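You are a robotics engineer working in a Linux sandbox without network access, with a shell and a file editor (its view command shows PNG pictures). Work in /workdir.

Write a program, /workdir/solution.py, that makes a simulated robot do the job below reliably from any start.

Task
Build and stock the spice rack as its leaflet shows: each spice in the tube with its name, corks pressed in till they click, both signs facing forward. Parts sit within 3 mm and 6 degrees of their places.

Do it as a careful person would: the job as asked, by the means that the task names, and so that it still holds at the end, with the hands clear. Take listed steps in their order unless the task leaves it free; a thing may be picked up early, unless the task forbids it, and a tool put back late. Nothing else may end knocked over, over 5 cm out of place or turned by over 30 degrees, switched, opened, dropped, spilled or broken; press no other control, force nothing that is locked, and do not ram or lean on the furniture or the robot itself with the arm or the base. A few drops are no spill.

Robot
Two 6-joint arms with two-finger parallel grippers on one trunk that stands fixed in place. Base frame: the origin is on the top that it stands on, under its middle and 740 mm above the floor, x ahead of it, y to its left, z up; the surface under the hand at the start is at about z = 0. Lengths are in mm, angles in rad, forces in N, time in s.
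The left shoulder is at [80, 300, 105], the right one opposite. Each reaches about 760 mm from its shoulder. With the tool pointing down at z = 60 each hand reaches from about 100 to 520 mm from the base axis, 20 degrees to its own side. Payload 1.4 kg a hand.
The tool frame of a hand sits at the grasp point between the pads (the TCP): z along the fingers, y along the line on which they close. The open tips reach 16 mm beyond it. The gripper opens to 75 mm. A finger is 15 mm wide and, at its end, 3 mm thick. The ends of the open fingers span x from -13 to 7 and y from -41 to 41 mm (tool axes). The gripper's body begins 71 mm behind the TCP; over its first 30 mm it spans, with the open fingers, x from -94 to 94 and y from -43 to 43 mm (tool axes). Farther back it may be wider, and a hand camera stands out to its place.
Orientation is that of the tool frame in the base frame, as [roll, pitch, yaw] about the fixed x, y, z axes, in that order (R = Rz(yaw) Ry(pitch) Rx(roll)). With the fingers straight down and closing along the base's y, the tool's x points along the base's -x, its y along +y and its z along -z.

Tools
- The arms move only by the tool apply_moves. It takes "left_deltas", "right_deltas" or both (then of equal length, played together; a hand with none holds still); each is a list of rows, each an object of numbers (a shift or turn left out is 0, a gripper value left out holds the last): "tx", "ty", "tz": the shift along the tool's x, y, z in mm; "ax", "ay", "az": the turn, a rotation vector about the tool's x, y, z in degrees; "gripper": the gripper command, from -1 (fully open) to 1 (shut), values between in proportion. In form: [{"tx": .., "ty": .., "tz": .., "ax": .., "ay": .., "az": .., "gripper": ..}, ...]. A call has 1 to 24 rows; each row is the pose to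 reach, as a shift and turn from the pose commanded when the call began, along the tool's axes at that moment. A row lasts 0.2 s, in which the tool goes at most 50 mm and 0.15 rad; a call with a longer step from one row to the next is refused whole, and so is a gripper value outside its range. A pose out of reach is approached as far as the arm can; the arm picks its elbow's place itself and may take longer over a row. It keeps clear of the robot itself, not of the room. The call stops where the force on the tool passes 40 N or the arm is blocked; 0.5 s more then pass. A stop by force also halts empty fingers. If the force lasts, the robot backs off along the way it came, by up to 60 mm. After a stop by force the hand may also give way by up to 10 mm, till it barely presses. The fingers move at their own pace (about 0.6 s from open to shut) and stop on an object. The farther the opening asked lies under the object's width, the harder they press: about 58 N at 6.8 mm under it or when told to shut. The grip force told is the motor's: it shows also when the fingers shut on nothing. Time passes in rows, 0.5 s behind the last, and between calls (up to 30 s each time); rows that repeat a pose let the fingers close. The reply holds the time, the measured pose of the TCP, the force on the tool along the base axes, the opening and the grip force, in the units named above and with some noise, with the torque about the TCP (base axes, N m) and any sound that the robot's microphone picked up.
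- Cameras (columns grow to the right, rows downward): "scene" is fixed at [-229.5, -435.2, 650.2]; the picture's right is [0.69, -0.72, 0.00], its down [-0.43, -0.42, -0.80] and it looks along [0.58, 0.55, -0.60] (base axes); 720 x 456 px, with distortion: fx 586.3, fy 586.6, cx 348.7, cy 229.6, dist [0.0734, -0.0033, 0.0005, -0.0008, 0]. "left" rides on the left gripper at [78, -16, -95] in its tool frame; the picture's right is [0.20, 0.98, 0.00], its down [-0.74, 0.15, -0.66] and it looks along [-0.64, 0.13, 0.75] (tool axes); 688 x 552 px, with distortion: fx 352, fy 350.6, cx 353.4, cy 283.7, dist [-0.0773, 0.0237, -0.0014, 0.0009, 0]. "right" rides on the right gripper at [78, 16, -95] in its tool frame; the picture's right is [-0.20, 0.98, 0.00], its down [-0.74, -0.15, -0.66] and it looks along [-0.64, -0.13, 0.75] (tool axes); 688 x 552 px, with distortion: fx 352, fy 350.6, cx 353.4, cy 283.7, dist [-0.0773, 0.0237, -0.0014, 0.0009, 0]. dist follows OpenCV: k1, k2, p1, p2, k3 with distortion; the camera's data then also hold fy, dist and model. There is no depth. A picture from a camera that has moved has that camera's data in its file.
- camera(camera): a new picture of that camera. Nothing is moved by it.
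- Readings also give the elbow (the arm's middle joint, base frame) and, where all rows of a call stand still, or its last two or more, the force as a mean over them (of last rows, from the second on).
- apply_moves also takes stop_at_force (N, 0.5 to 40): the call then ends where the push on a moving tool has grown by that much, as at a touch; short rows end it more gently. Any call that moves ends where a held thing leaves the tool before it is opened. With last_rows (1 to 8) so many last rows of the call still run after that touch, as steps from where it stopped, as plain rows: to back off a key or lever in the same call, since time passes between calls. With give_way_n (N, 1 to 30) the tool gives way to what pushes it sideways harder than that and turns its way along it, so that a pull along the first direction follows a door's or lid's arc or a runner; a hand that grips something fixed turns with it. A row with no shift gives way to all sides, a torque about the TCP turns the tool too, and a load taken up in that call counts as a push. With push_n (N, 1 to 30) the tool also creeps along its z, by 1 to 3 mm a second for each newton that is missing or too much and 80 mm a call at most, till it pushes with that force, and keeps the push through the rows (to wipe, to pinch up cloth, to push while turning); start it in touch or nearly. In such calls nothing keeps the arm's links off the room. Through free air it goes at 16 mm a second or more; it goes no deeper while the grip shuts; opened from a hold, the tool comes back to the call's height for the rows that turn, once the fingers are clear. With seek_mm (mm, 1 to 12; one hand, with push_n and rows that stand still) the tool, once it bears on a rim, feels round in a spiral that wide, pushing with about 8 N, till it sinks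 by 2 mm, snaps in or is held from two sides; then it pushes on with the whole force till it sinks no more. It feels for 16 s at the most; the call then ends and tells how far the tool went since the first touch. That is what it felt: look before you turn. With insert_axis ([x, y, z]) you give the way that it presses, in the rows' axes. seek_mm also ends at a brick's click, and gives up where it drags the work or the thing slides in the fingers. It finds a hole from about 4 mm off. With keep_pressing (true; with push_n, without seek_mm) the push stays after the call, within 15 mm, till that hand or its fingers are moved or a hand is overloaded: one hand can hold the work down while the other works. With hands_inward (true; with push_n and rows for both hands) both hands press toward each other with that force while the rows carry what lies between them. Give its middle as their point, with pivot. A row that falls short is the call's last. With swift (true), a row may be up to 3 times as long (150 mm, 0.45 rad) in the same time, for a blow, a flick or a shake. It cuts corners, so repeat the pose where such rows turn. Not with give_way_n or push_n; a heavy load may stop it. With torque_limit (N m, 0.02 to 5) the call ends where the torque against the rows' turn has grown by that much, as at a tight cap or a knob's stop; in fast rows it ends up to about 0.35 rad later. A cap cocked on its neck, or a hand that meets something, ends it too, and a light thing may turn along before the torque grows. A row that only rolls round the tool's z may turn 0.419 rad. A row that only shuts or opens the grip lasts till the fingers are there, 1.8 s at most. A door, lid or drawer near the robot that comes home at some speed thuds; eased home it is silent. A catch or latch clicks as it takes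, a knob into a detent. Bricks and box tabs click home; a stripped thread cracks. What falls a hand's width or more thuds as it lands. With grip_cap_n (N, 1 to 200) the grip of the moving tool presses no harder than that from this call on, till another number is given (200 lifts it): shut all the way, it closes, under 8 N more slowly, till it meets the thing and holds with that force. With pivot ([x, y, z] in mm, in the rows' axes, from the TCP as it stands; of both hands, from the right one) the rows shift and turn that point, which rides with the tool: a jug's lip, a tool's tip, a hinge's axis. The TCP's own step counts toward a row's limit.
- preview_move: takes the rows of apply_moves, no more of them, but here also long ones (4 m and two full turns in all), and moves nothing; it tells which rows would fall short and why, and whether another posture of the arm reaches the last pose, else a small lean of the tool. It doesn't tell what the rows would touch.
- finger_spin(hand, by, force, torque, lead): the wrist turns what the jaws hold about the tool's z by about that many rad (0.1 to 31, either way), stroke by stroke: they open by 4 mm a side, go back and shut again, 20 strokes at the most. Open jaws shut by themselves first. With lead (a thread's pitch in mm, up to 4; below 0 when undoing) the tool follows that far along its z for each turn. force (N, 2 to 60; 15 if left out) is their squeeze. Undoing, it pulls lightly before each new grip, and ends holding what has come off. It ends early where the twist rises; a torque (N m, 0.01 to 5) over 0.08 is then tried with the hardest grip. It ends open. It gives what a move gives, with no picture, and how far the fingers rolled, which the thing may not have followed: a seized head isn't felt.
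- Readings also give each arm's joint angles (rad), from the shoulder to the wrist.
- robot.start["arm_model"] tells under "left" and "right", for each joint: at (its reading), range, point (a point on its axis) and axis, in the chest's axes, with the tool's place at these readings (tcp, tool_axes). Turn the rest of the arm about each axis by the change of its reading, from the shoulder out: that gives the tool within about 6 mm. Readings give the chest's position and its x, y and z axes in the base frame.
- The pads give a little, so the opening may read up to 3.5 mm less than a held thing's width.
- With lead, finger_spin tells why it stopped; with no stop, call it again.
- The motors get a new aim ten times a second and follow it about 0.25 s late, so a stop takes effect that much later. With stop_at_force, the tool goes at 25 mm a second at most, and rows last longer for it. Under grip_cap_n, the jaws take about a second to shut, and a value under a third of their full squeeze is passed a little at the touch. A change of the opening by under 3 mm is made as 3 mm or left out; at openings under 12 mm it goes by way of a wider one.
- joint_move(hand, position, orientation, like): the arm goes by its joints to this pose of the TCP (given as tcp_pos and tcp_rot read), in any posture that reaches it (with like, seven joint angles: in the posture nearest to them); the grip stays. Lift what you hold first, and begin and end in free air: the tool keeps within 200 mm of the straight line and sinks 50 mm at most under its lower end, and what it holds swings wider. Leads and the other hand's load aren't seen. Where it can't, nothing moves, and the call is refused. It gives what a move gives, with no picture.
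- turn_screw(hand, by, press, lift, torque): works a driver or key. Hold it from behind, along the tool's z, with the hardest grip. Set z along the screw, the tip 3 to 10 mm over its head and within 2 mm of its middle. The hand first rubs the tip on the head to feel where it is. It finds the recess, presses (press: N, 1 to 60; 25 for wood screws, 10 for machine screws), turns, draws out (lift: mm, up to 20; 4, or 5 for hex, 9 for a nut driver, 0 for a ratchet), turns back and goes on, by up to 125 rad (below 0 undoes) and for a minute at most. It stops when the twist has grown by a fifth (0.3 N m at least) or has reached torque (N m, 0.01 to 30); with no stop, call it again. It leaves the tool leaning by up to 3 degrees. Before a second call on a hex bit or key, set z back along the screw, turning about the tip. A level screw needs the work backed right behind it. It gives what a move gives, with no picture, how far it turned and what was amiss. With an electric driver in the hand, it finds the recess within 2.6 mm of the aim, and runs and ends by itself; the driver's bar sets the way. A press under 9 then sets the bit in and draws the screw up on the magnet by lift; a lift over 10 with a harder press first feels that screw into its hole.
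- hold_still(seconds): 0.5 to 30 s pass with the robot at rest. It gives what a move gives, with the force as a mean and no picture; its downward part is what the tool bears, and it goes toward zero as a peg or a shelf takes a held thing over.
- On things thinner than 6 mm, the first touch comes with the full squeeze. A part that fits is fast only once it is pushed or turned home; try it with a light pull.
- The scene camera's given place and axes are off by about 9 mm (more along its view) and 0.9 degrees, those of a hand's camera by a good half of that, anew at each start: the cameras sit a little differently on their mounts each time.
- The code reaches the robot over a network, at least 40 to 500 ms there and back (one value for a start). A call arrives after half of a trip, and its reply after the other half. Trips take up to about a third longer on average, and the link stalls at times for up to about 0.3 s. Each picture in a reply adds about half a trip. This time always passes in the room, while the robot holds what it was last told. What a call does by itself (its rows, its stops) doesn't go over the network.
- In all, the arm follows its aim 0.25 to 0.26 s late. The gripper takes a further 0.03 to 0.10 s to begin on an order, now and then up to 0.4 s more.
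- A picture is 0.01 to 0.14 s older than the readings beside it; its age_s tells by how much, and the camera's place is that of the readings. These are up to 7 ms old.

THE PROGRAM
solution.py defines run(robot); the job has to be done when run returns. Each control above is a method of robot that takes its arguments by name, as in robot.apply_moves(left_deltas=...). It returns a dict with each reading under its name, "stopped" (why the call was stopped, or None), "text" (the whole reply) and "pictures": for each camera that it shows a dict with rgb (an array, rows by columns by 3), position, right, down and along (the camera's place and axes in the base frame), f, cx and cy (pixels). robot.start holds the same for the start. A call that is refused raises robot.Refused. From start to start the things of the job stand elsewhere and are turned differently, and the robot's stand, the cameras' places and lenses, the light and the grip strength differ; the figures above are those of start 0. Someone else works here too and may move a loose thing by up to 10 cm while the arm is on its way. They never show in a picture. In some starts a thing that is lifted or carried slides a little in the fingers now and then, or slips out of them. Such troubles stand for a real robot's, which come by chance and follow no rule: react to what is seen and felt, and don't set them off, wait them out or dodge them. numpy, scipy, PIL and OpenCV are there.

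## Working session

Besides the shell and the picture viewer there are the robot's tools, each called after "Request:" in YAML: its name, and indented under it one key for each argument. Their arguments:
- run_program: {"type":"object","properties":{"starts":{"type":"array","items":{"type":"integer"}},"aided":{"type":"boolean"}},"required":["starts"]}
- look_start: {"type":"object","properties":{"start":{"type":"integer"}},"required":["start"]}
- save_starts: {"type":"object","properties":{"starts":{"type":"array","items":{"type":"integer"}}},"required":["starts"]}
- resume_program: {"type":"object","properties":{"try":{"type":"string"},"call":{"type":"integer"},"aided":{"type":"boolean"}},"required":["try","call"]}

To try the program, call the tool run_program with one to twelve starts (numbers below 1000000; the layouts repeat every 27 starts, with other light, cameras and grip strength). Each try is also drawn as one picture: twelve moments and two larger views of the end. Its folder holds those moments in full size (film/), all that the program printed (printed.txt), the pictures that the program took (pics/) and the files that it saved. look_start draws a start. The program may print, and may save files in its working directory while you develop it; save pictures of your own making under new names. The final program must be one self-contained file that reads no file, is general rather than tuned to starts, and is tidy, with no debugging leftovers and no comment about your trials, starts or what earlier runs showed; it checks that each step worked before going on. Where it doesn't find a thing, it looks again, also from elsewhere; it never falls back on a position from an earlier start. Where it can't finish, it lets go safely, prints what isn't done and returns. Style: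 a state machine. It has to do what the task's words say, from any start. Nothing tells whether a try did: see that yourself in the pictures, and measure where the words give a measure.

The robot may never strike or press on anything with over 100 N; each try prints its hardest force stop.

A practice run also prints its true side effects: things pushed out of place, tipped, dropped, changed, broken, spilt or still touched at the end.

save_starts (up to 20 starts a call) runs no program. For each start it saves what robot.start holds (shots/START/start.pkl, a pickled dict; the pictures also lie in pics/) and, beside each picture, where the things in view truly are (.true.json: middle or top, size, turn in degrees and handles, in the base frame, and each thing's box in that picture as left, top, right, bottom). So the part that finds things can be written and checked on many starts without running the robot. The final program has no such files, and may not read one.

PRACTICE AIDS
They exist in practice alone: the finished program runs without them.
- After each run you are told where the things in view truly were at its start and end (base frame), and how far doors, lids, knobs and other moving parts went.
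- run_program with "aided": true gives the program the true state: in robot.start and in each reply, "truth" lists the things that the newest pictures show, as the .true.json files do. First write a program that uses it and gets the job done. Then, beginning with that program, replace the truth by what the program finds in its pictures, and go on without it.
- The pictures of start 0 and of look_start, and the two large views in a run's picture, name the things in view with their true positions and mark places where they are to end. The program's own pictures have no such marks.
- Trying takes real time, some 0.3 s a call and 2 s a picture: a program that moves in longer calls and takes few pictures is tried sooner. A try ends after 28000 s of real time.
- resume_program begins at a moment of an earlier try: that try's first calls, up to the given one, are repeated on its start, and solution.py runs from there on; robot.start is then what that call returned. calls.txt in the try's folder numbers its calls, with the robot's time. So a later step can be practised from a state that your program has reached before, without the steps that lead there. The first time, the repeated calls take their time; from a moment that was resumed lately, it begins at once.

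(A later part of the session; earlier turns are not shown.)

```bash
cd /workdir && cat lib/90_job.py
```

```text
# ---------------------------------------------------------------------------------------------
# The job
# ---------------------------------------------------------------------------------------------

SURVEY_POSES = {
    "left": ((85, 280, 200, 20, -90, 35), (80, 260, 200, 15, 10, 20), (45, 330, 210, 15, 80, 15), (25, 240, 200, 15, 0, 0),
             (45, 220, 240, 30, -100, 10), (10, 310, 240, 25, -110, 25), (-5, 300, 210, 15, -40, 15),
             (-5, 200, 210, 18, 20, -15), (-30, 220, 200, 15, -20, 0), (-25, 320, 210, 25, -110, 35),
             (-45, 240, 220, 25, -110, 15), (-55, 260, 200, 15, -10, 10), (-40, 340, 200, 20, 40, -15),
             (-65, 170, 240, 35, 110, 0)),
    "right": ((-5, 240, 200, 15, -90, -5), (5, 300, 210, 15, -30, 15), (10, 210, 200, 15, 20, -15), (35, 220, 200, 15, -10, 0),
              (30, 230, 220, 30, 90, -25), (40, 330, 220, 25, 110, -35), (60, 270, 220, 35, 110, -35),
              (55, 260, 200, 15, 10, -10), (45, 340, 200, 20, -40, 15), (65, 170, 240, 35, -110, 0))}
SEARCH_RADII = (90, 160, 300, 600)
PECKS = ((0, 0), (-1, 0), (1, 0), (-2, 0), (2, 0), (0, 1), (0, -1), (-3, 0), (3, 0), (-1, 1), (1, -1), (-1, -1), (1, 1),
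         (0, 2), (0, -2))
GRIP_SPREADS = ((2.5, 0.6, 1.2, 0.5, 0.7, 0.5), (5, 0.6, 5, 0.5, 7, 0.5), (12, 0.6, 12, 0.5, 20, 0.5))
SPICE_SPREADS = ((2.5, 0.6, 1.2, 0.05, 0.05, 0.05), *GRIP_SPREADS[1:])
HELD_SIGN_SPREAD = np.array([1.5, 0.6, 1.2, 0.5 * DEG, 0.7 * DEG, 0.5 * DEG])
TIPPING_PUSHES = (2.6, 3.2, 2.4, 3.8, 2.9, 2.0, 4.4, 3.4, 1.4, 2.6)
MOST_TRIES = 9
MOST_RETAKES = 3
MOST_TROUBLES = 40


class State(Enum):
    WAKE = auto()
    SURVEY = auto()
    SEARCH = auto()
    CHOOSE = auto()
    REACH = auto()
    GRASP = auto()
    TURN = auto()
    REPLAN = auto()
    CARRY = auto()
    AIM = auto()
    INSERT = auto()
    WITHDRAW = auto()
    PRESS = auto()
    BALANCE = auto()
    SET_DOWN = auto()
    REGRIP = auto()
    RELEASE = auto()
    CHECK = auto()
    INSPECT = auto()
    RECOVER = auto()
    GIVE_UP = auto()
    DONE = auto()


class Job:
    """The state machine. Each state is the method of its name, which returns the next state.

    One arm works at a time, while the other is parked. It moves part along legs; hold is the hold that it is
    making for or has, and way_back the pose to which it can draw back in a straight line. A part that is
    only put aside is to end far from the points away_from.
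    """

    def __init__(self, robot):
        self.arms = [Arm(robot, hand) for hand in SIDE]
        self.bench = Bench()
        self.stage = State.WAKE
        self.part = self.wanted = self.hold = self.way_back = self.away_from = None
        self.legs = []
        self.carrying = False
        self.pecks = 0
        self.tries = Counter()
        self.retakes = Counter()
        self.searches = Counter()

    def run(self):
        state, troubles = State.WAKE, 0
        while state is not State.DONE:
            try:
                state = getattr(self, state.name.lower())()
            except Exception as trouble:
                print(f"{state.name}: {trouble}")
                troubles += 1 if self.stage is State.CHOOSE else MOST_TROUBLES / 4
                state = State.RECOVER if troubles < MOST_TROUBLES else State.GIVE_UP

    # Getting about

    def load(self):
        return apply(inv(self.hold.grip.tool), self.part.shape.cloud) if self.carrying else None

    def way_to(self, q):
        arm, bench = self.arm, self.bench
        return route(arm, q, bench.obstacles(), self.load()) or route(arm, q, bench.things(), self.load())

    def travel(self, q, way=None):
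        arm = self.arm
        way = way or self.way_to(q)
        if way is None:
            arm.shunned.append(q)
            raise Trouble(f"the {arm.hand} arm has no free way")
        self.way_back = None
        if not arm.anchored:
            arm.anchor()
        arm.follow(way)
        if np.abs(arm.q - q).max() > 6 * DEG:
            arm.barred.append(q)
            arm.anchor()
            raise Trouble(f"the {arm.hand} arm fell short")

    def use(self, arm):
        if arm is not self.arm:
            self.travel(parking(self.arm.hand))
            self.arm = arm

    def look_over(self, points, weights, count):
        """New pictures from wherever the points can be seen best."""
        arms = [self.arm] if self.carrying else self.arms
        chosen = choose_lookouts(arms, points, weights, self.bench.obstacles(), count, self.load())
        pictures = []
        for arm, q in sorted(chosen, key=lambda option: option[0] is not self.arm):
            self.use(arm)
            if way := self.way_to(q):
                self.travel(q, way)
                pictures.append(arm.picture())
        return pictures

    def look_at(self, parts, count):
        points = np.vstack([apply(part.T, part.shape.edges[::8, :3]) for part in parts])
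        return self.look_over(points, np.ones(len(points)), count)

    # Finding out where things are

    def wake(self):
        """Lifts the hands off the table, and finds how their cameras sit."""
        for arm in self.arms:
            if arm.T[2, 3] < 200:
                arm.rise()
            arm.anchor()
            for swing in (25, 0, 45):
                arm.follow([inverse(arm.hand, polar_pose(arm.hand, swing * SIDE[arm.hand], 250, 300, 65))])
                if arm.find_camera() > 0.6:
                    break
            arm.follow([parking(arm.hand)])
        self.stage = State.SURVEY
        return State.SURVEY

    def survey(self):
        pictures = []
        for arm in self.arms:
            for numbers in SURVEY_POSES[arm.hand]:
                arm.follow([inverse(arm.hand, polar_pose(arm.hand, *numbers))])
                pictures.append(arm.picture())
            arm.follow([parking(arm.hand)])
        self.bench = Bench()
        self.bench.learn(pictures)
        self.stage = State.CHOOSE
        return State.CHOOSE

    def search(self):
        """Looks for a part, first near where it was last known to be, and each time farther afield."""
        bench, part, self.wanted = self.bench, self.wanted, None
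        rounds, turn_in_round = divmod(self.searches[part], len(SEARCH_RADII))
        radius = SEARCH_RADII[turn_in_round]
        self.searches[part] += 1
        if part.last_place is None:
            weights = bench.unseen * np.exp(-(norm(TABLE_POINTS - bench.centre()) / 350) ** 2)
        else:
            weights = np.exp(-(norm((TABLE_POINTS - part.last_place)[:, :2]) / radius) ** 2)
            weights *= bench.unseen + 0.1 if turn_in_round > 1 else 1
        pictures = self.look_over(TABLE_POINTS, weights, 6)
        bench.look_for(part, pictures, radius, rounds > 0)
        print(f"{part.name}: {'not found' if part.T is None else 'found'}")
        if part.put_in and (part.kind.drop and turn_in_round if part.T is None else bench.is_seated(part)):
            part.fitted, part.T = True, bench.seat(part)
        return State.REPLAN if self.carrying else State.CHOOSE

    # Deciding what to do next

    def choose(self):
        bench = self.bench
        if bench.base.T is not None and bench.base.T[0, 1] > (0.9 if self.tries[bench.base] < 6 else 0):
            bench.base.fitted = True
        waiting = [part for part in bench.parts if not part.fitted]
        if not waiting:
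            return State.INSPECT
        due = [part for part in waiting if part.step == waiting[0].step]
        for part in waiting:
            if part.T is None and self.searches[part] < len(SEARCH_RADII) * (2 if part in due else 1):
                self.wanted = part
                return State.SEARCH
        due = [part for part in due if part.T is not None and self.tries[part] < MOST_TRIES]
        for part in sorted(due, key=lambda part: self.tries[part]):
            if self.begin(part):
                return State.REACH
        for part in due:
            self.tries[part] += 1
            if (other := self.blocker(part)) and self.begin(other, bench.ends(part)):
                return State.REACH
        for part in due:
            if part.shape.round and self.tries[part] > 2:
                bench.miss(part)
            elif part is not bench.base:
                part.lose()
        return State.CHOOSE if due else State.GIVE_UP

    def begin(self, part, away_from=None):
        """Plans a part's trip. Returns whether there is one."""
        self.part, self.away_from, self.legs = part, away_from, self.plan(part, away_from)
        self.tries[part] += bool(self.legs)
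        return bool(self.legs)

    def plan(self, part, away_from=None, without=()):
        """The legs that take a part to its seat, or else to the table away from some points; or None."""
        bench = self.bench
        for things in (bench.obstacles(part, *without), bench.things(part, *without)):
            for _ in range(25):
                start = InHand(self.hold) if self.carrying else bench.site(part, part.T, things)
                if part is bench.base:
                    legs = plan_turn(self.arms, part, start, things)
                elif away_from is None:
                    legs = plan_trip(self.arms, part, start, bench.seat_site(part, things), things)
                else:
                    legs = plan_aside(self.arms, part, start, things, away_from)
                if legs is None:
                    break
                if all(hold.allowed(hold.arm is self.arm) for leg in legs for hold in (leg.pick, leg.place) if hold.cost):
                    return legs
        return None

    def blocker(self, part):
        """A loose part that keeps this one from being taken or from being put in; or None."""
        loose = [other for other in self.bench.parts[1:]
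                 if other is not part and other.T is not None and other.kind.rests and not other.fitted]
        loose.sort(key=lambda other: other.shape.distance(apply(inv(other.T), self.bench.ends(part))).min())
        return next((other for n, other in enumerate(loose[:5]) if self.plan(part, without=loose[:n + 1])), None)

    def replan(self):
        """Plans the rest of the trip for the part as it is held now."""
        self.tries[self.part] += 1 / 3
        if self.tries[self.part] > MOST_TRIES:
            return State.GIVE_UP
        self.legs = self.plan(self.part, self.away_from) or self.legs
        self.legs[0].place.grip = self.hold.grip
        return State.CARRY

    def off_plan(self):
        """Whether the part has slid in the fingers, or its place has moved, by more than the plan allows for."""
        planned = self.legs[0].place
        slip = untwist(inv(planned.grip.tool) @ self.hold.grip.tool)
        return norm(slip[:3]) > 6 or norm(slip[3:]) > 4 * DEG or norm((planned.T - self.hold.T)[:2, 3]) > 10

    # Picking a part up

    def reach(self):
        """Brings the open hand near the part, and looks whether it is still there."""
        hold = self.hold = self.legs[0].pick
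        self.use(hold.arm)
        self.arm.open_to(hold.grip.opening)
        self.travel(self.arm.angles(hold.outside()))
        self.aim_at_part((2.5, 5, 12))
        return State.GRASP

    def aim_at_part(self, reaches):
        """Moves the aim to where the part is. If it has been missed there before and found again, the fingers decide."""
        bench, part, hold = self.bench, self.part, self.hold
        T = bench.spot(self.arm.picture(), part, hold.T, reaches)
        if T is not None:
            moved = farthest_shift(part.shape, T, hold.T)
            part.T = hold.T = T
            if moved > 10:
                raise Trouble(f"the {part.name} has been moved")
        elif not bench.misses_at(hold.T):
            bench.miss(part)
            raise Trouble(f"the {part.name} isn't where it was")

    def grasp(self):
        """Puts the fingers round the part, and has a last look from there."""
        arm, hold = self.arm, self.hold
        self.way_back = hold.outside()
        arm.slide(hold.outside())
        self.part.handled = True
        arm.slide(shifted(hold.tool(), 3 * unit(hold.back)))
        arm.settle(hold.tool(), tolerance=1.0)
        self.aim_at_part((1.5, 4))
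        arm.settle(hold.tool(), tolerance=1.0)
        return self.take()

    def take(self):
        """Shuts the fingers on the part and, unless it is the base, lifts it out."""
        arm, hold, part = self.arm, self.hold, self.part
        arm.shut(part.kind.squeeze)
        if not hold.grip.fits(arm.gap):
            self.bench.miss(part)
            raise Trouble(f"the fingers missed the {part.name}")
        hold.grip = hold.grip.as_taken(inv(hold.T) @ arm.T)
        self.searches[part] = 0
        if self.legs[0].way:
            return State.TURN
        part.T = part.last_pose = None
        self.carrying, self.way_back = True, hold.tool(hold.rise)
        arm.slide(hold.tool(hold.rise), 0.15)
        self.look_at_grip()
        return State.CARRY

    def turn(self):
        """Slides the base round on the table, bearing down on it a little. It gives too little hold to be carried."""
        arm, hold, leg = self.arm, self.hold, self.legs[0]
        try:
            arm.follow([arm.angles(shifted(T, (hold.T[2, 3] - 1.5) * Z) @ hold.grip.tool) for T in leg.way[1:]], 0.25)
            arm.ease(arm.T, 8, 0.3)
        finally:
            self.part.T, hold.back = hold.part_pose(), leg.place.back
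            hold.T, self.way_back = self.part.T, shifted(arm.T, hold.back)
            self.bench.fix_rack()
        return State.RELEASE

    def look_at_grip(self):
        """Makes sure that the part is in the hand, and finds how it sits there. Returns the picture.

        The uneven outline of a spice doesn't tell a slight lean, which would make it skip when it lands.
        """
        arm, hold, part = self.arm, self.hold, self.part
        if not hold.grip.holds(arm.gap):
            raise Trouble(f"the {part.name} has left the fingers")
        picture = arm.picture()
        spreads = SPICE_SPREADS if part.kind.drop else GRIP_SPREADS
        T, fit = locate_widely(picture, part.shape, hold.part_pose(), spreads, self.bench.things(), arm.T, (4, 2))
        if fit.support > 0.3:
            hold.grip = replace(hold.grip, tool=inv(T) @ arm.T)
        return picture

    # Putting it in its place

    def carry(self):
        self.hold = replace(self.legs[0].place, grip=self.hold.grip)
        if self.off_plan():
            return State.REPLAN
        self.travel(self.arm.angles(self.hold.tool(self.hold.rise)))
        self.pecks, self.arm.heard, self.part.put_in = 0, "", False
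        return State.AIM if len(self.legs) == 1 and self.away_from is None else State.SET_DOWN

    def aim_at_seat(self):
        """Looks at the held part and at the rack together, and moves the aim to where the seat is.

        A spice is let go so high that the fingertips stay out of its tube. Returns the picture.
        """
        bench, hold, part = self.bench, self.hold, self.part
        picture = self.look_at_grip()
        load = Thing(part.name, part.shape, hold.part_pose())
        if not bench.locate_rack(picture, hold.T[:3, 3], [load]) and not self.searches[bench.base]:
            self.wanted, bench.base.last_place = bench.base, bench.base.middle()
            raise Trouble("the rack isn't where it was")
        seat = min(part.kind.alike(bench.seat(part)), key=lambda T: norm(T[:3, :3] - hold.T[:3, :3]).sum())
        hold.T = shifted(seat, part.kind.drop * Z)
        if part.host.shape is TUBE:
            hold.T = shifted(hold.T, bench.tube_sway(picture, part.host, [load]))
        if part.kind.drop:
            tips = apply(hold.T @ hold.grip.tool, FINGER_PIECES[0])[:, 2].min()
            hold.T = shifted(hold.T, max(0.0, apply(part.host.T, (TUBE.height + 4) * Z)[2] - tips) * Z)
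        return picture

    def aim(self):
        """Hovers the part over its seat. A sign is canted, so that one corner has to find the slot first."""
        arm, hold, kind = self.arm, self.hold, self.part.kind
        self.way_back = hold.tool(hold.rise)
        if self.pecks >= len(PECKS):
            arm.shunned.append(arm.angles(hold.tool()))
            raise Trouble(f"the {self.part.name} doesn't go in")
        hold.cant = hold.best_cant(kind.cant)
        for _ in range(2):
            self.aim_at_seat()
            if self.off_plan():
                self.bench.fix_rack()
                return State.REPLAN
            hold.nudge = self.peck()
            arm.settle(hold.tool(kind.entry - kind.drop + abs(hold.cant) * kind.shape.solids[0].half[0] + 3), hold.foot())
        return State.INSERT

    def peck(self):
        """How far beside the seat to aim, after meeting its rim: across a slot, else mostly along the line of sight."""
        hold, kind, (first, second) = self.hold, self.part.kind, PECKS[self.pecks]
        if hold.cant:
            return np.array([kind.sweep * (second / 2 - np.sign(hold.cant)), 0.9 * first - 0.6, 0])
        ahead = unit((hold.T[:3, 3] - self.arm.calibration.camera(self.arm.q)[:3, 3]) * [1, 1, 0])
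        return ((kind.recession + 1.3 * first) * ahead + 1.3 * second * np.cross(Z, ahead)) @ hold.T[:3, :3]

    def sink(self, height, step=10):
        """Lowers the held part, never more than a step beyond where it has got to. Returns whether it got nearly that low."""
        while True:
            aim = max(height, self.hold.height() - step)
            self.arm.ease(self.hold.tool(aim), 16)
            if self.hold.height() > aim + 4.5 or aim == height:
                return self.hold.height() < height + 5

    def insert(self):
        hold, kind = self.hold, self.part.kind
        rim = kind.entry - kind.drop
        if hold.cant:
            self.sink(rim - 1)
            hold.nudge[0] = math.copysign(0.8 * kind.sweep, hold.cant)
            self.arm.ease(hold.tool(rim - 1))
            hold.nudge[0], hold.cant = 0.6 * hold.nudge[0], 0.0
        if self.sink(rim - 6) and hold.height() < rim - 2.5:
            if self.sink(0 if kind.drop else -2) and kind.drop:
                self.arm.settle(hold.tool(), hold.foot())
        maybe_home = hold.height() < kind.doubt + 1 or self.clicked() or kind.shape is HEADER
        return State.PRESS if maybe_home else State.WITHDRAW

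    def withdraw(self):
        self.pecks += 1
        self.arm.slide(self.hold.tool(self.hold.rise), 0.1)
        return State.AIM

    def clicked(self):
        return "snap" in self.arm.heard or "click" in self.arm.heard

    def press(self):
        """Pushes the part home, a cork till it clicks, and takes the load off again."""
        arm, hold, part = self.arm, self.hold, self.part
        for force in part.kind.pushes * (3 if part.shape is CORK else 1):
            if not self.clicked():
                with contextlib.suppress(Stopped):
                    arm.ease(arm.T, 10, 0.6, -force * Z, hold.foot())
        if part.kind.pushes:
            arm.ease(arm.T, 8, 0.6)
        if not self.clicked():
            picture = self.aim_at_seat()
            if part.shape is HEADER:
                self.gauge_sign(picture)
            if hold.height() > part.kind.doubt:
                return State.WITHDRAW
        part.put_in = True
        return State.BALANCE if part.shape is HEADER else State.RELEASE

    def gauge_sign(self, picture):
        """The tall sign can slide in the fingers all but unseen. Decides whether it stands in its slot or on the rim."""
        hold, T = self.hold, self.hold.part_pose()
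        frame = pose(T[:3, :3], self.arm.T[:3, 3])
        options = []
        for slide in grid([0, self.part.kind.entry], np.linspace(-3, 3, 5)).sum(1) - hold.height():
            found, fit = locate([picture], HEADER, shifted(T, slide * Z), HELD_SIGN_SPREAD, self.bench.things(), (), frame)
            options.append((fit.support - 0.005 * abs(slide), found))
        hold.grip = replace(hold.grip, tool=inv(max(options, key=lambda option: option[0])[1]) @ self.arm.T)

    def balance(self):
        """Leaves the tall sign resting on the back wall of its slot, all but upright, and looks whether it stays so."""
        arm, hold, part = self.arm, self.hold, self.part
        hold.nudge = apply(inv(hold.T), hold.part_pose()[:3, 3]) * [1, 0, 1]
        standing = hold.T @ pose(None, hold.nudge)
        hold.nudge[1] = 2.0
        for attempt, push in enumerate(2 * TIPPING_PUSHES):
            if attempt:
                arm.shut(part.kind.squeeze)
            self.tip_back(standing, push)
            picture = arm.picture()
            self.bench.locate_rack(picture, hold.T[:3, 3], [Thing(part.name, HEADER, standing)])
            seat = self.bench.seat(part)
            T, fit = self.bench.locate_sign(picture, part, seat)
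            if fit.support > 0.5 and 0.2 < apply(inv(seat) @ T, HEADER.middle)[1] < np.interp(attempt, (2, 16), (2.0, 2.9)):
                break
        return State.RELEASE

    def tip_back(self, standing, push):
        """Leans the sign forward to lever its foot to the back wall, lets go, and has one finger push it past the upright."""
        arm, hold = self.arm, self.hold
        arm.ease(standing @ pose(rot_x(3 * DEG), (0, 2, 0.5)) @ hold.grip.as_taken(inv(standing) @ arm.T).tool, 10, 0.6)
        arm.open_to(hold.grip.width + 2 * RELEASE_PLAY)
        for backward, rows in ((RELEASE_PLAY - 4, 6), (RELEASE_PLAY + push, 16), (hold.nudge[1], 8)):
            arm.ease(standing @ pose(None, backward * Y) @ hold.grip.tool, rows, 0.3)

    def set_down(self):
        """Puts the part on the table, feeling for it."""
        arm, hold = self.arm, self.hold
        self.way_back = hold.tool(hold.rise)
        self.look_at_grip()
        if self.off_plan():
            return State.REPLAN
        arm.settle(hold.tool(12), hold.foot(), 1.0)
        self.sink(-15, 6)
        arm.ease(arm.T, 8, 0.6)
        height = hold.height()
        if height > 7:
            arm.shunned.append(arm.angles(hold.tool()))
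            raise Trouble(f"something is under the {self.part.name}")
        if self.legs[1:] and not self.part.kind.rests:
            return State.REGRIP
        for other in (hold, *(leg.pick for leg in self.legs[1:2])):
            other.T = shifted(other.T, height * Z)
        return State.RELEASE

    def regrip(self):
        """Takes another hold of a sign that stands on the table, between loosened fingers."""
        arm, new = self.arm, self.legs[1].pick
        way = regrip_way(self.hold, new, self.bench.things())
        if way is None:
            raise Trouble(f"the fingers can't get round the {self.part.name}")
        self.hold, self.legs = new, self.legs[1:]
        arm.open_to(LOOSE_GAP)
        arm.follow(way, 0.2)
        arm.settle(new.tool(), tolerance=1.0)
        self.part.T = new.T
        return self.take()

    def release(self):
        arm, hold, part = self.arm, self.hold, self.part
        arm.open_to(min(OPEN, hold.grip.width + 2 * RELEASE_PLAY))
        self.carrying, part.T, self.way_back = False, hold.T, hold.outside()
        part.fitted = part.put_in
        arm.slide(hold.outside(), 0.15)
        self.legs = self.legs[1:]
        return State.REACH if self.legs else State.CHECK

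    # Checking the work

    def check(self):
        """Looks whether the part is in its seat: from where the hand is, and if in doubt from elsewhere."""
        bench, part = self.bench, self.part
        for arm in self.arms:
            arm.shunned.clear()
        self.searches[bench.base] = 0
        if part is bench.base and not bench.locate_rack(self.arm.picture(), part.middle()):
            part.lose()
            return State.CHOOSE
        bench.fix_rack()
        if not part.fitted:
            return State.CHOOSE
        doubtful = self.verify([part], [self.arm.picture()])
        print(f"{part.name}: {'not seen in place' if doubtful else 'in place'}")
        return State.CHOOSE

    def verify(self, parts, pictures):
        """Takes back a part that a closer look doesn't show in its place either. Returns those that stay in doubt.

        What is under the corks has been checked before, and stays where it is.
        """
        bench, doubtful = self.bench, []
        verdicts = bench.judge(parts, pictures)
        corked = any(cork.fitted for cork in bench.step(6))
        for part in parts:
            buried = corked and part.step < 6
            if part in verdicts and verdicts[part].miss <= part.kind.play or buried and part not in verdicts:
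                continue
            verdict = bench.judge([part], pictures + self.look_at([part], 2)).get(part)
            if verdict is None or verdict.miss <= part.kind.play:
                continue
            if not buried and self.retakes[part] < MOST_RETAKES:
                self.retakes[part] += 1
                part.fitted, part.T = False, bench.base.T @ verdict.on_base
                if verdict.miss == math.inf:
                    part.lose()
                raise Trouble(f"the {part.name} isn't in its place")
            doubtful.append(part.name)
        return doubtful

    def inspect(self):
        """Looks the finished rack over, and takes the hand away."""
        parts = self.bench.parts
        doubtful = self.verify(parts[1:], self.look_at(parts, 3))
        self.travel(parking(self.arm.hand))
        print("The spice rack is built and stocked." + (f" Not seen in place: {', '.join(doubtful)}." if doubtful else ""))
        return State.DONE

    # When things go wrong

    def recover(self):
        """Notes whether the hand still has its part, and lets it get clear."""
        arm, part = self.arm, self.part
        if not arm.anchored:
            arm.anchor()
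        if self.carrying:
            arm.shut(part.kind.squeeze)
            if not self.hold.grip.holds(arm.gap):
                self.carrying, part.T, part.last_place = False, None, self.hold.part_pose()[:3, 3]
                self.way_back = None if self.way_back is None else shifted(arm.T, self.hold.back)
        if self.way_back is not None:
            way_back, self.way_back = self.way_back, None
            if not self.carrying:
                arm.open_to(self.hold.grip.opening)
            arm.slide(way_back, 0.15)
        return State.SEARCH if self.wanted else State.REPLAN if self.carrying else self.stage

    def put_away(self):
        self.away_from, self.legs = (), self.plan(self.part, ())
        if self.legs and self.carry() is State.SET_DOWN and self.set_down() is State.RELEASE:
            self.release()

    def let_go(self):
        """Lowers the held part till it touches something, and opens the fingers."""
        if self.carrying:
            self.hold = Hold(self.arm, self.hold.grip, self.hold.part_pose(), 1.0)
            with contextlib.suppress(Trouble):
                self.sink(-300, 8)
            self.arm.open_to(min(OPEN, self.hold.grip.width + 2 * RELEASE_PLAY))
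            self.carrying = False
            self.arm.slide(self.arm.T @ pose(None, -40 * Z))

    def give_up(self):
        steps = (self.put_away, self.let_go) if self.carrying else ()
        for step in (*steps, lambda: self.travel(parking(self.arm.hand))):
                step()
        print("Not done: " + (", ".join(part.name for part in self.bench.parts if not part.fitted) or "the last look"))
        return State.DONE


def run(robot):
    Job(robot).run()
```

```bash
cd /workdir && cat lib/75_bench.py lib/65_find.py
```

```text
# ---------------------------------------------------------------------------------------------
# The bench and what is on it
# ---------------------------------------------------------------------------------------------

TABLE_LOW, TABLE_HIGH = (-20, -480), (680, 800)
TABLE_POINTS = grid(*(np.arange(a + 15, b, 25) for a, b in zip(TABLE_LOW, TABLE_HIGH)), [15])
LABEL = grid(np.arange(-18, 19, 6), [-46.5], [6, 8, 14, 16])
HALF_TURN = pose(rot_z(math.pi))
SIGN_SPREAD = np.array([1, 0.4, 0.7, 0.5 * DEG, 0.4 * DEG, 0.4 * DEG])
SIGN_LEANS = np.linspace(-4.5, 4.5, 11) * DEG
RACK_SPREADS = ((2.5, 2.5, 1.5, 0.15, 0.15, 0.4), (7, 7, 2, 0.15, 0.15, 2))


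def assembly(placed):
    """One shape out of several, each given with its place."""
    solids = [Solid(s.centre + at, s.half, s.round) for shape, at in placed for s in shape.solids]
    return Shape(solids, [shape.edges + np.r_[at, 0, 0, 0] for shape, at in placed])


def level_spreads(shape, T, reaches):
    """The spreads for a thing that rests on the level, within about each of the reaches of a pose."""
    turning = 0 if shape.round and stands_upright(T) else 1 / shape.radius / DEG
    return [(reach, reach, min(reach, 2.5), 0.15, 0.15, reach * turning) for reach in reaches]


def farthest_shift(shape, A, B):
    return norm(apply(A, shape.cloud) - apply(B, shape.cloud)).max()


@dataclass
class Verdict:
    miss: float
    on_base: np.ndarray


class Bench:
    """What is known about the things on the table. The pose of a thing that hasn't been found is None.

    An arm sees the rack a little differently from each posture. The poses of the rack's parts follow the
    latest look, while rack is the level pose of the base that every look starts from.
    """

    def __init__(self):
        self.parts = kit()
        self.base, self.rail = self.step(1) + self.step(3)
        self.stands = stands()
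        self.scenery = list(fixtures())
        self.clutter = []
        self.rack = None
        self.unseen = np.ones(len(TABLE_POINTS))
        self.empty_places = []

    def step(self, number):
        return [part for part in self.parts if part.step == number]

    def things(self, *but):
        return [thing for thing in (*self.parts, *self.stands, *self.scenery) if thing.T is not None and thing not in but]

    def obstacles(self, *but):
        """The things, and what is better kept clear of as well: clutter, a lost part's last pose, the tall sign's sway."""
        parts = [part for part in self.parts if part not in but]
        ghosts = [Thing(part.name, part.shape, part.last_pose) for part in parts if part.T is None and part.last_pose is not None]
        halos = [Thing(part.name, HEADER_HALO, part.T) for part in parts if part.T is not None and part.shape is HEADER]
        return self.things(*but) + self.clutter + ghosts + halos

    def seat(self, part):
        return self.base.T @ part.seat

    def is_seated(self, part):
        return norm((part.T - self.seat(part))[:3, 3]) < 3

    def ends(self, part):
        """Where a part is, and where it has to go."""
        return np.array([part.middle(), apply(self.rack @ part.seat, part.shape.middle)])

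    def centre(self):
        """The middle of the work."""
        return np.mean([300 * X] + [part.middle() for part in self.parts if part.T is not None], 0)

    def over_seat(self, part, point):
        return bool(part.host and part.host.fitted) and point is not None and norm((point - self.seat(part)[:3, 3])[:2]) < 20

    def frame(self):
        """The wooden parts of the rack, as far as it is built."""
        return [part for part in self.parts if part is self.base or part.fitted and part.step <= 3]

    def outline(self, holder, landmarks=()):
        """The shape by which the rack or a stand is known."""
        if holder is self.base:
            return assembly([(part.shape, part.seat[:3, 3]) for part in (*self.frame(), *landmarks)])
        flat = [(part.shape, at) for step, places in holder.places.items() for part, at in zip(self.step(step), places)
                if not (part.fitted or part.shape.round)]
        return assembly([(holder.shape, ORIGIN), *flat])

    def contents(self, holder):
        """The parts that are in the rack or in a stand."""
        if holder is self.base:
            return [part for part in self.parts[1:] if part.fitted]
        return [part for part in self.parts if part.T is not None and holder.holds(part.T)]

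    def move(self, holder, T):
        """Takes it that the rack or a stand is at a pose, with all that is in it."""
        for part in self.contents(holder):
            part.T = T @ (part.seat if part.fitted else inv(holder.T) @ part.T)
        holder.T = T

    def fix_rack(self):
        """Lets later looks start from where the rack was seen last."""
        T = self.base.T
        self.rack = pose(rot_z(math.atan2(T[1, 0], T[0, 0])), T[:3, 3] * [1, 1, 0])
        self.move(self.base, self.rack)

    # Finding things anywhere

    def learn(self, pictures):
        """Calibrates the arms from pictures of the whole table, and finds what stands on it."""
        bundle = Bundle(pictures)
        bundle.solve((30, 20, 10, 6, 3, 2, 1, 0.7))
        bundle.mark_table()
        bundle.solve((3, 1.5, 0.7))
        overview = Overview(pictures, TABLE_LOW, TABLE_HIGH)
        self.find_holders(overview, 0.3)
        self.find(self.rail, overview, 0.3)
        flat = [thing for thing in (self.base, self.rail, *self.stands) if thing.T is not None]
        bundle.solve((3, 3, 2, 2, 1.5, 1, 1, 0.7, 0.7, 0.7), flat)
        overview = Overview(pictures, TABLE_LOW, TABLE_HIGH)
        self.find_holders(overview)
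        for step in (7.5, 2, 7, 5):
            self.find(self.step(step)[0], overview)
        self.scenery += find_leaflets(bundle.points[bundle.sure()], self.things())
        for step in (3, 4, 6):
            self.find(self.step(step)[0], overview)
        self.map_clutter(overview)
        self.note_seen(pictures)

    def look_for(self, part, pictures, radius, keen):
        """Looks for a part within a radius of where it was. A keen look asks less of a likeness."""
        overview = Overview(pictures, TABLE_LOW, TABLE_HIGH)
        self.note_seen(pictures)
        self.find_holders(overview, 0.3 if keen else 0.4)
        if part.last_place is not None and part is not self.base:
            low, high = (part.last_place[:2] + side * (radius + 60 + part.shape.radius) for side in (-1, 1))
            overview = Overview(pictures, np.maximum(low, TABLE_LOW), np.minimum(high, TABLE_HIGH))
        if part is not self.base:
            self.find(part, overview, 0.35 if keen else 0.45)

    def note_seen(self, pictures):
        for picture in pictures:
            self.unseen *= 1 - 0.5 * view_worth(picture, TABLE_POINTS, self.obstacles())
        for thing in self.things():
            self.unseen[thing.shape.distance(apply(inv(thing.T), TABLE_POINTS)) < 10] = 0

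    def find_holders(self, overview, least=0.4):
        """Finds the rack and the stands. One that has been seen before can't have gone far."""
        for holder in (self.base, *self.stands):
            shape, others = self.outline(holder), self.things(holder, *self.contents(holder))
            needed = least
            if holder.T is not None:
                there = examine(overview.pictures, shape, holder.T, others)
                if there.support > 0.5:
                    self.move(holder, there.T)
                if there.support > 0.65 or not there.in_view:
                    continue
                needed = max(least, there.support + 0.1)
            found = overview.matches(from_above(shape, STANDING), 2 if holder is self.base else 1, 3, others)
            seen = [(score, examine(overview.pictures, shape, T, others, rise=1.5)) for score, T in found
                    if holder.T is None or norm(T[:3, 3] - holder.T[:3, 3]) < 200]
            seen = [(score * sighting.support, sighting.T) for score, sighting in seen if sighting.support > needed]
            if seen:
                T = max(seen, key=lambda pair: pair[0])[1]
                self.move(holder, self.turned_right(T, overview.pictures) if holder is self.base else T)
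        if self.base.T is not None:
            self.fix_rack()

    def turned_right(self, T, pictures):
        """Of the two like poses of the base, the one that has the labels in front. The middle label is blue."""
        if self.base.fitted or self.base.handled:
            return max(T, T @ HALF_TURN, key=lambda T: T[:3, 0] @ self.rack[:3, 0])
        near = min(T, T @ HALF_TURN, key=lambda T: apply(T, LABEL)[:, 0].mean())
        blue = [tint_at(pictures, BASE, near, self.things(self.base), LABEL + x * X)[1] for x in (0, SOCKET_X[0])]
        return near if blue[0] - blue[1] > 0.35 else near @ HALF_TURN

    def find(self, part, overview, least=0.45):
        """Looks for a part, and for the lost ones of its step: in the stands, in its seat, then on the table."""
        lost = [other for other in self.step(part.step) if other.T is None]
        kinds, others = list(dict.fromkeys(other.kind for other in lost)), self.things()

        def likely(kind, places, *reaches):
            seen = (examine(overview.pictures, kind.shape, T, others, *reaches) for T in places)
            seen = (replace(s, support=s.support + max(other.expects(s) for other in lost)) for s in seen)
            return [s for s in seen if s.support > least and self.misses_at(s.T) < 2
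                    and min(norm(s.tint - other.tint) for other in lost) < kind.tint_play]

        places = [stand.T @ pose(None, at) for stand in self.stands if stand.T is not None
                  for at in stand.places.get(part.step, ())]
        places = [T for T in places if all(norm((T - other.T)[:3, 3]) > 10 for other in others)]
        seen = [s for kind in kinds for s in likely(kind, places, 1.5)]
        if part in lost and (part.put_in or self.over_seat(part, part.last_place)) and not part.kind.drop:
            seen += [s for s in likely(part.kind, [self.seat(part)], 1.5, 4) if s.support > (0.55 if part.put_in else 0.63)]
        for kind in kinds if len(distinct(seen)) < len(lost) or part.kind is TUBE_KIND else ():
            for rest in kind.rests if part.handled or least < 0.4 else kind.rests[:1]:
                turns = 999 if kind.shape.round and stands_upright(rest) else 2 if kind.reversible or kind.turns == 2 else 1
                seen += likely(kind, [T @ rest for _, T in overview.matches(from_above(kind.shape, rest), turns, 12, others)])
        self.assign(lost, distinct(seen)[:len(lost)])

    def miss(self, part):
        """Notes that a part isn't where it was taken to be."""
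        self.empty_places.append(part.T[:3, 3])
        part.lose()

    def misses_at(self, T):
        return sum(norm(T[:3, 3] - place) < 15 for place in self.empty_places)

    def assign(self, parts, sightings):
        """Gives each sighting to the part whose tint it has."""
        choices = itertools.permutations(parts, len(sightings))
        best = min(choices, key=lambda chosen: sum(norm(part.tint - seen.tint) ** 2 for part, seen in zip(chosen, sightings)))
        for part, seen in zip(best, sightings):
            part.T = seen.T

    def map_clutter(self, overview):
        heights = np.maximum(overview.heights(), 18 * overview.coloured())
        for thing in self.things():
            level = heights if thing.name == "leaflet" else np.minimum(heights, thing.middle()[2])
            margin = 45 if thing.name == "arm foot" else 20
            heights[thing.shape.distance(apply(inv(thing.T), np.dstack([overview.xy, level]))) < margin] = 0
        patches, _ = ndimage.label(heights)
        heights[np.bincount(patches.ravel())[patches] < 45] = 0
        self.clutter = [Thing("clutter", Clutter(overview.low, heights), np.eye(4))]

    # Looking closely

    def spot(self, picture, part, T, reaches):
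        """The pose of a part that should be within about the reaches of T, or None if it isn't."""
        for holder in (self.base, *self.stands) if part.kind.cant else ():
            if holder.holds(T):
                return self.spot_sign(picture, part, holder, apply(inv(holder.T), T[:3, 3]))
        found, fit = locate_widely(picture, part.shape, T, level_spreads(part.shape, T, reaches), self.things(part),
                                   pose(None, apply(T, part.shape.middle)))
        if fit.count < 25:
            return T
        return found if fit.support > part.kind.likeness and abs(found[2, 3] - T[2, 3]) < 10 else None

    def spot_sign(self, picture, sign, holder, foot):
        """A sign shows too little of itself from the side, so it is found by the block that it stands in."""
        if not self.locate_holder(picture, holder, apply(holder.T, foot), RACK_SPREADS[:1]):
            return None
        upright = holder.T @ pose(None, foot)
        found, fit = self.locate_sign(picture, sign, upright)
        return found if fit.count >= 25 and fit.support > 0.45 else upright

    def locate_sign(self, picture, sign, T):
        """Fits a sign that stands in a slot at that pose, but for its lean."""
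        others = self.things(sign)
        fits = (locate([picture], sign.shape, T @ pose(rot_x(lean)), SIGN_SPREAD, others, (3,)) for lean in SIGN_LEANS)
        return max(fits, key=lambda found: found[1].support * min(found[1].count, 50))

    def locate_holder(self, picture, holder, near, spreads, others=(), landmarks=()):
        """Fits the rack or a stand, most closely around a point. Returns False if the picture shows that it is gone.

        The farther a fit lies from where the thing was, the better it has to be.
        """
        own = self.frame() if holder is self.base else [holder, *(part for part in self.contents(holder) if not part.shape.round)]
        others = [*self.things(*own, *landmarks), *others]
        T, fit = locate_widely(picture, self.outline(holder, landmarks), holder.T, spreads, others, pose(None, near))
        shift = norm((apply(T @ inv(holder.T), near) - near)[:2])
        there = fit.support > np.interp(shift, (3, 7), (0.4 if holder is self.base else 0.58, 0.6))
        if there:
            self.move(holder, T)
        return there or fit.count < 60

    def locate_rack(self, picture, near, others=()):
        """Fits the rack. Once it is stocked, its corks serve as landmarks where little of its frame is in view."""
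        self.move(self.base, self.rack)
        corks = self.step(6)
        shown = visible_edges(picture, self.outline(self.base), self.rack, [*self.things(*self.frame()), *others])
        landmarks = corks if len(shown) < 100 and all(cork.fitted for cork in corks) else ()
        return self.locate_holder(picture, self.base, near, RACK_SPREADS, others, landmarks)

    def tube_sway(self, picture, tube, others):
        """How far the mouth of a tube in the rack is off its place."""
        spread = np.array([0.5, 0.5, 0.2, 0.8 * DEG, 0.8 * DEG, 0])
        T, fit = locate([picture], TUBE, tube.T, spread, [*self.things(tube), *others], (4, 2))
        return (apply(T, TUBE.height * Z) - apply(tube.T, TUBE.height * Z)) * [1, 1, 0] * (fit.support > 0.3)

    def judge(self, parts, pictures):
        """For each fitted part that the pictures show: how far it is off its seat at best, and its pose on the base."""
        verdicts = {}
        for picture in pictures:
            self.locate_rack(picture, np.mean([part.middle() for part in parts], 0))
            for part in parts:
                loose = bool(part.kind.drop)
                spread = (3, 3, 1.5, 3, 3, 0) if loose else (1, 1, 2.5, 2.5, 1.5, 0)
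                T, fit = (self.locate_sign(picture, part, part.T) if part.kind.cant
                          else locate_widely(picture, part.shape, part.T, [spread], self.things(part), part.T))
                miss = 0.0 if loose else norm(apply(T, part.shape.middle - part.kind.slouch * Y) - part.middle())
                there = fit.support > (0.25 if loose else 0.52 if part.kind.cant else 0.47)
                if fit.count >= (15 if loose else 35):
                    verdict = Verdict(miss if there else math.inf, inv(self.base.T) @ T)
                    verdicts[part] = min(verdict, verdicts.get(part, verdict), key=lambda verdict: verdict.miss)
        return verdicts

    def site(self, part, T, things, rise=None):
        """The site of a part at a pose. The fingers may come close to the tube that it goes into."""
        if self.over_seat(part, T[:3, 3]) and part.host.shape is TUBE:
            things = [thing for thing in things if thing is not part.host]
        return Site(part, T, things, rise)

    def seat_site(self, part, things):
        """Where a part has to go."""
        kind = part.kind
        return self.site(part, shifted(self.seat(part), kind.drop * Z), things, kind.entry - kind.drop + HOVER)

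# ---------------------------------------------------------------------------------------------
# Finding things
# ---------------------------------------------------------------------------------------------

CELL = 2.5


class Overview:
    """What a set of pictures shows of a patch of the table, in level layers."""

    def __init__(self, pictures, low, high):
        self.pictures = pictures
        self.low = np.array(low, float)
        self.xy = np.stack(np.meshgrid(*(np.arange(a, b, CELL) for a, b in zip(low, high))), -1).astype(np.float32)
        self.layers = {}

    def views(self, z):
        """Each picture laid on the level at that height, with a weight for each cell."""
        points = self.points(z)
        for picture in self.pictures:
            uv = picture.project(points).astype(np.float32)
            weight = picture.shows(uv) * np.clip(2.5 - norm(points - picture.T[:3, 3]) / 300, 0, 1)
            if weight.any():
                soft = cv2.GaussianBlur(picture.rgb, (0, 0), 1.1).astype(np.float32)
                yield cv2.remap(soft, uv, None, cv2.INTER_LINEAR), cv2.erode(weight.astype(np.float32), None)

    def edges(self, z):
        """For each orientation, how well the pictures agree on an edge at that height, in hundredths."""
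        if z not in self.layers:
            total, count = np.zeros((ORIENTATIONS, *self.xy.shape[:2]), np.float32), 0.5
            for image, weight in self.views(z):
                total += edge_maps(image, 0.05) * weight
                count = count + weight
            self.layers[z] = np.rint([e - cv2.GaussianBlur(e, (0, 0), 3) for e in 100 * total / count]).astype(np.int8)
        return self.layers[z]

    def points(self, z):
        return np.dstack([self.xy, np.full(self.xy.shape[:2], z, np.float32)])

    def likeness(self, z):
        """How alike the pictures' patterns are at that height."""
        total = squares = weights = pairs = 0
        for image, weight in self.views(z):
            pattern = cv2.log(image + 20)
            pattern -= cv2.GaussianBlur(pattern, (0, 0), 2)
            power = cv2.transform(pattern * pattern, np.ones((1, 3)))
            gain = weight / np.sqrt(cv2.GaussianBlur(power, (0, 0), 2) + 0.04 ** 2)
            total, squares = total + pattern * gain[..., None], squares + power * gain ** 2
            weights, pairs = weights + weight, pairs + 2 * weights * weight
        return cv2.GaussianBlur(((total ** 2).sum(2) - squares) / (pairs + 6), (0, 0), 1.5)

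    def heights(self):
        """The height of whatever stands on the table, where it is clear; elsewhere zero."""
        levels = np.arange(0, 151, 6, dtype=np.uint8)
        likeness = np.array([self.likeness(z) for z in levels])
        height = levels[likeness.argmax(0)]
        even = cv2.absdiff(height, cv2.medianBlur(height, 5)) <= 6
        patches, _ = ndimage.label(even & (height > 6) & (likeness.max(0) > np.maximum(0.27, likeness[0] + 0.1)))
        return height * ((patches > 0) & (np.bincount(patches.ravel())[patches] >= 30))

    def coloured(self):
        """Where most pictures show something that is more strongly coloured than the table."""
        views = [(np.ptp(np.log(image + 20), axis=2), weight > 0) for image, weight in self.views(0)]
        usual = np.median(np.concatenate([depth[seen] for depth, seen in views]))
        return sum(((depth > usual + 0.25) - 0.6) * seen for depth, seen in views) > 0

    def matches(self, edges, turns, count, known):
        """The best places for level edge samples that known things leave free, as scores and poses on the table."""
        edges = edges[np.abs(edges[:, 5]) < 0.4]
        edges = edges[::len(edges) // 150 + 1]
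        reach = norm(edges[:, :2]).max()
        pad = int(reach / CELL) + 2
        heights = 3 * np.rint(edges[:, 2] / 3)
        layers = {z: np.pad(self.edges(z), ((0, 0), (pad, pad), (pad, pad))) for z in set(heights)}
        h, w = self.xy.shape[:2]
        best, best_angle = np.zeros((h, w), np.int16), np.zeros((h, w))
        for angle in np.arange(0, 2 * math.pi / turns, 1.4 * CELL / reach):
            cells = np.rint(edges[:, :3] @ rot_z(angle).T / CELL).astype(int) + pad
            ks = np.rint((np.arctan2(edges[:, 4], edges[:, 3]) + angle) * ORIENTATIONS / math.pi).astype(int) % ORIENTATIONS
            score = np.zeros_like(best)
            for (i, j, _), k, z in zip(cells, ks, heights):
                score += layers[z][k, j:j + h, i:i + w]
            best_angle[score > best] = angle
            best = np.maximum(best, score)
        peaks = np.argwhere((best == ndimage.maximum_filter(best, 9)) & (best > 0))
        for thing in known:
            peaks = peaks[thing.shape.distance(apply(inv(thing.T), self.points(5)[tuple(peaks.T)])) > 7]
        peaks = peaks[np.argsort(-best[tuple(peaks.T)])[:count]]
        return [(int(best[j, i]), pose(rot_z(best_angle[j, i]), (*self.xy[j, i], 0))) for j, i in peaks]


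def best_views(pictures, shape, T, others, count=6):
    """The pictures of one hand that show most of a thing, and from nearest."""
    points = apply(T, shape.cloud[::len(shape.cloud) // 30 + 1])
    near = [p for p in pictures if p.shows(p.project(points)).any()]
    worth = {p: in_sight(p, points, others).mean() ** 2 / norm(p.T[:3, 3] - points.mean(0)) for p in near}
    good = sorted((p for p in near if worth[p] > 0.2 * max(worth.values())), key=worth.get, reverse=True)
    return max(([p for p in good if p.hand == hand][:count] for hand in SIDE), key=lambda ps: sum(map(worth.get, ps[:3])))


def tint_at(pictures, shape, T, others, points=None):
    """The median colour of a thing's skin, as the logarithms of green and of blue over red."""
    points = shape.skin if points is None else points
    colours = [np.ones((1, 3))]
    for p in pictures:
        near_side = apply(T, points[~shape.blocks(apply(inv(T), p.T[:3, 3]), points, -0.05)])
        colours.append(sample(p.smooth(), p.project(near_side[in_sight(p, near_side, others)])))
    colour = np.log(np.vstack(colours) + 8)
    return np.median(colour[:, 1:] - colour[:, :1], 0)


@dataclass
class Sighting:
    T: np.ndarray
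    middle: np.ndarray
    support: float
    in_view: bool
    tint: np.ndarray


def distinct(sightings):
    """The best sighting of each thing, the clearest first."""
    best = sorted(sightings, key=lambda seen: -seen.support)
    return [seen for n, seen in enumerate(best) if all(norm(seen.middle - other.middle) > 25 for other in best[:n])]


def stands_upright(T):
    return abs(T[2, 2]) > 0.99


def examine(pictures, shape, T, others, reach=3.0, rise=0.7):
    """Fits a thing that rests within about reach of a pose, and about rise of its height."""
    views = best_views(pictures, shape, T, others)
    level = pose(None, apply(T, shape.middle))
    turning = 0 if shape.round and stands_upright(T) else reach / shape.radius
    T, fit = locate(views, shape, T, np.array([reach, reach, rise, 0, 0, turning]), others, (6, 3), level)
    support = fit.support * min(1.0, fit.count / 60)
    return Sighting(T, apply(T, shape.middle), support, fit.count >= 60, tint_at(views, shape, T, others))


def from_above(shape, rest):
    """The edge samples of a thing at rest, as seen from high over it."""
    edges = shape.outline(apply(inv(rest), 1e4 * Z + X))
    return np.c_[apply(rest, edges[:, :3]), edges[:, 3:] @ rest[:3, :3].T]


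def find_leaflets(points, known):
    """The leaflets that lean back behind the work, as slabs through the features of their print."""
    points = points[(points[:, 2] > 25) & (norm(points[:, :2]) < 1100)]
    for thing in known:
        points = points[thing.shape.distance(apply(inv(thing.T), points)) > 15]
    slabs = []
    while (plane := best_plane(points, unit([-1, 0, 0.6]), 17 * DEG, 1.5)) is not None:
        off = np.abs(points @ plane[:3] - plane[3])
        on, points = points[off < 2.5], points[off > 4]
        side = unit(np.cross(Z, plane[:3]))
        frame = pose(np.c_[side, -plane[:3], np.cross(plane[:3], side)], X * plane[3] / plane[0])
        on = apply(inv(frame), on)
        on = on[np.argsort(on[:, 0])]
        for run in np.split(on, np.flatnonzero(np.diff(on[:, 0]) > 90) + 1):
            if len(run) >= 15 and np.ptp(run[:, 2]) > 60:
                slab = box(np.ptp(run[:, 0]) + 90, 12, 0, max(run[:, 2].max() + 50, 330), run[[0, -1], 0].mean(), 5)
                slabs.append(Thing("leaflet", Shape([slab]), frame))
    return slabs


class Clutter:
    """Whatever else stands on the table, as a field of distances. It serves in place of a shape.

    Thin tops don't show in the heights, so the room over anything counts as tight.
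    """
    STEP = 2 * CELL

    def __init__(self, low, heights):
        heights = ndimage.maximum_filter(heights, 3)[::2, ::2].T
        self.low = np.r_[low, 0]
        levels = np.arange(0, 221, self.STEP)
        free = (heights[:, :, None] == 0) | (heights[:, :, None] + 3 < levels)
        free[0, 0, 0] = False
        beside = ndimage.distance_transform_edt(free[:, :, 0])[:, :, None] * self.STEP
        over = np.hypot(np.maximum(beside - 15, 0), np.maximum(levels - 140, 0))
        self.field = np.minimum(ndimage.distance_transform_edt(free) * self.STEP, 10 + over).astype(np.float32)
        self.middle = self.low + self.STEP * np.array(free.shape) / 2
        self.radius = norm(self.middle - self.low)

    def distance(self, points):
        cells = np.clip((points - self.low) / self.STEP + 0.5, 0, np.array(self.field.shape) - 1).astype(int)
        return self.field[tuple(np.moveaxis(cells, -1, 0))]

    def hides(self, eye, points):
        return np.any([self.distance(points + share * (eye - points)) == 0 for share in np.linspace(0.08, 0.7, 12)], 0)
```

```bash
cd /workdir && cat runs/040_start216/printed.txt | head -80; grep -n "cork" runs/040_start216/trace.txt | cut -c1-220 | head -120
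```

```text
cork of the blue tube: not found
cork of the blue tube: found
cork of the green tube: not found
cork of the green tube: not found
cork of the green tube: not found
cork of the green tube: not found
left upright: in place
right upright: in place
top rail: in place
red tube: in place
blue tube: in place
green tube: in place
cinnamon: in place
vanilla: in place
lemongrass: in place
cork of the green tube: found
cork of the red tube: in place
REACH: the cork of the blue tube isn't where it was
cork of the blue tube: found
REACH: the cork of the green tube isn't where it was
cork of the green tube: not found
cork of the green tube: found
cork of the blue tube: in place
REACH: the cork of the green tube isn't where it was
cork of the green tube: found
REACH: the cork of the green tube isn't where it was
Not done: cork of the green tube, price sign, header sign
9:   sightings cork of the red tube 62@219,-3,0(-28,-67)
10:SEARCH #72 t143 r436 cork of the blue tube
11:   sightings cork of the blue tube 
12:SEARCH #86 t203 r487 cork of the blue tube
13:   sightings cork of the blue tube 56@144,-53,0(-22,-61)
14:SEARCH #101 t253 r528 cork of the green tube
15:   sightings cork of the green tube 
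16:SEARCH #115 t299 r566 cork of the green tube
17:   sightings cork of the green tube 
18:SEARCH #132 t351 r612 cork of the green tube
19:   sightings cork of the green tube 
20:SEARCH #147 t399 r650 cork of the green tube
21:   sightings cork of the green tube 
301:SEARCH #464 t1484 r1323 cork of the green tube
302:   sightings cork of the green tube 38@593,-450,0(-32,-57)
303:   plan cork of the red tube l14(0.2,0.4) cpu149
304:REACH #478 t1521 r1359 cork of the red tube [219.2  -3.2   0. ]
307:GRASP #483 t1539 r1365 cork of the red tube
313:CARRY #492 t1559 r1372 cork of the red tube
314:AIM #493 t1563 r1374 cork of the red tube 0
329:RELEASE #505 t1620 r1408 cork of the red tube
330:CHECK #507 t1624 r1409 cork of the red tube
333:    judge:cork of the red tube sup 0.78 n 152 [ 0.4  0.5  0.5 -0.2  0.2  0. ] w1
335:   plan cork of the blue tube r6(3.5,0.6)|l21(0.3,0.3) cpu166
336:REACH #517 t1624 r1431 cork of the blue tube [144.7 -53.7  -0. ]
339:  TROUBLE the cork of the blue tube isn't where it was
340:RECOVER #522 t1658 r1438 cork of the blue tube
341:SEARCH #522 t1658 r1438 cork of the blue tube
342:   sightings cork of the blue tube 64@219,-81,1(-22,-61)
343:   plan cork of the green tube r27(1.1,0.3) cpu176
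344:REACH #538 t1709 r1467 cork of the green tube [ 593.8 -451.     0.5]
348:  TROUBLE the cork of the green tube isn't where it was
349:RECOVER #542 t1724 r1473 cork of the green tube
350:SEARCH #543 t1726 r1474 cork of the green tube
351:   sightings cork of the green tube 
352:SEARCH #557 t1762 r1495 cork of the green tube
353:   sightings cork of the green tube 35@214,-364,14(-21,-59)
354:   plan cork of the blue tube l21(1.1,0.3) cpu194
355:REACH #573 t1803 r1521 cork of the blue tube [219.7 -81.1   1.7]
358:GRASP #576 t1818 r1529 cork of the blue tube
364:CARRY #585 t1839 r1538 cork of the blue tube
365:AIM #586 t1844 r1541 cork of the blue tube 0
380:RELEASE #601 t1917 r1591 cork of the blue tube
381:CHECK #603 t1921 r1592 cork of the blue tube
384:    judge:cork of the blue tube sup 0.82 n 157 [ 0.2  0.3 -0.  -0.  -0.   0. ] w1
385:   plan cork of the green tube r62(0.8,0.8) cpu203
386:REACH #604 t1921 r1597 cork of the green tube [ 214.6 -364.4   15. ]
389:  TROUBLE the cork of the green tube isn't where it was
390:RECOVER #608 t1935 r1602 cork of the green tube
391:SEARCH #608 t1935 r1602 cork of the green tube
392:   sightings cork of the green tube 35@304,-361,0(-24,-58)
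393:   plan cork of the green tube r21(0.3,0.4) cpu217
394:REACH #624 t1981 r1631 cork of the green tube [ 304.  -361.1   -0. ]
397:  TROUBLE the cork of the green tube isn't where it was
398:RECOVER #628 t1999 r1636 cork of the green tube
399:GIVE_UP #628 t1999 r1636 cork of the green tube
```

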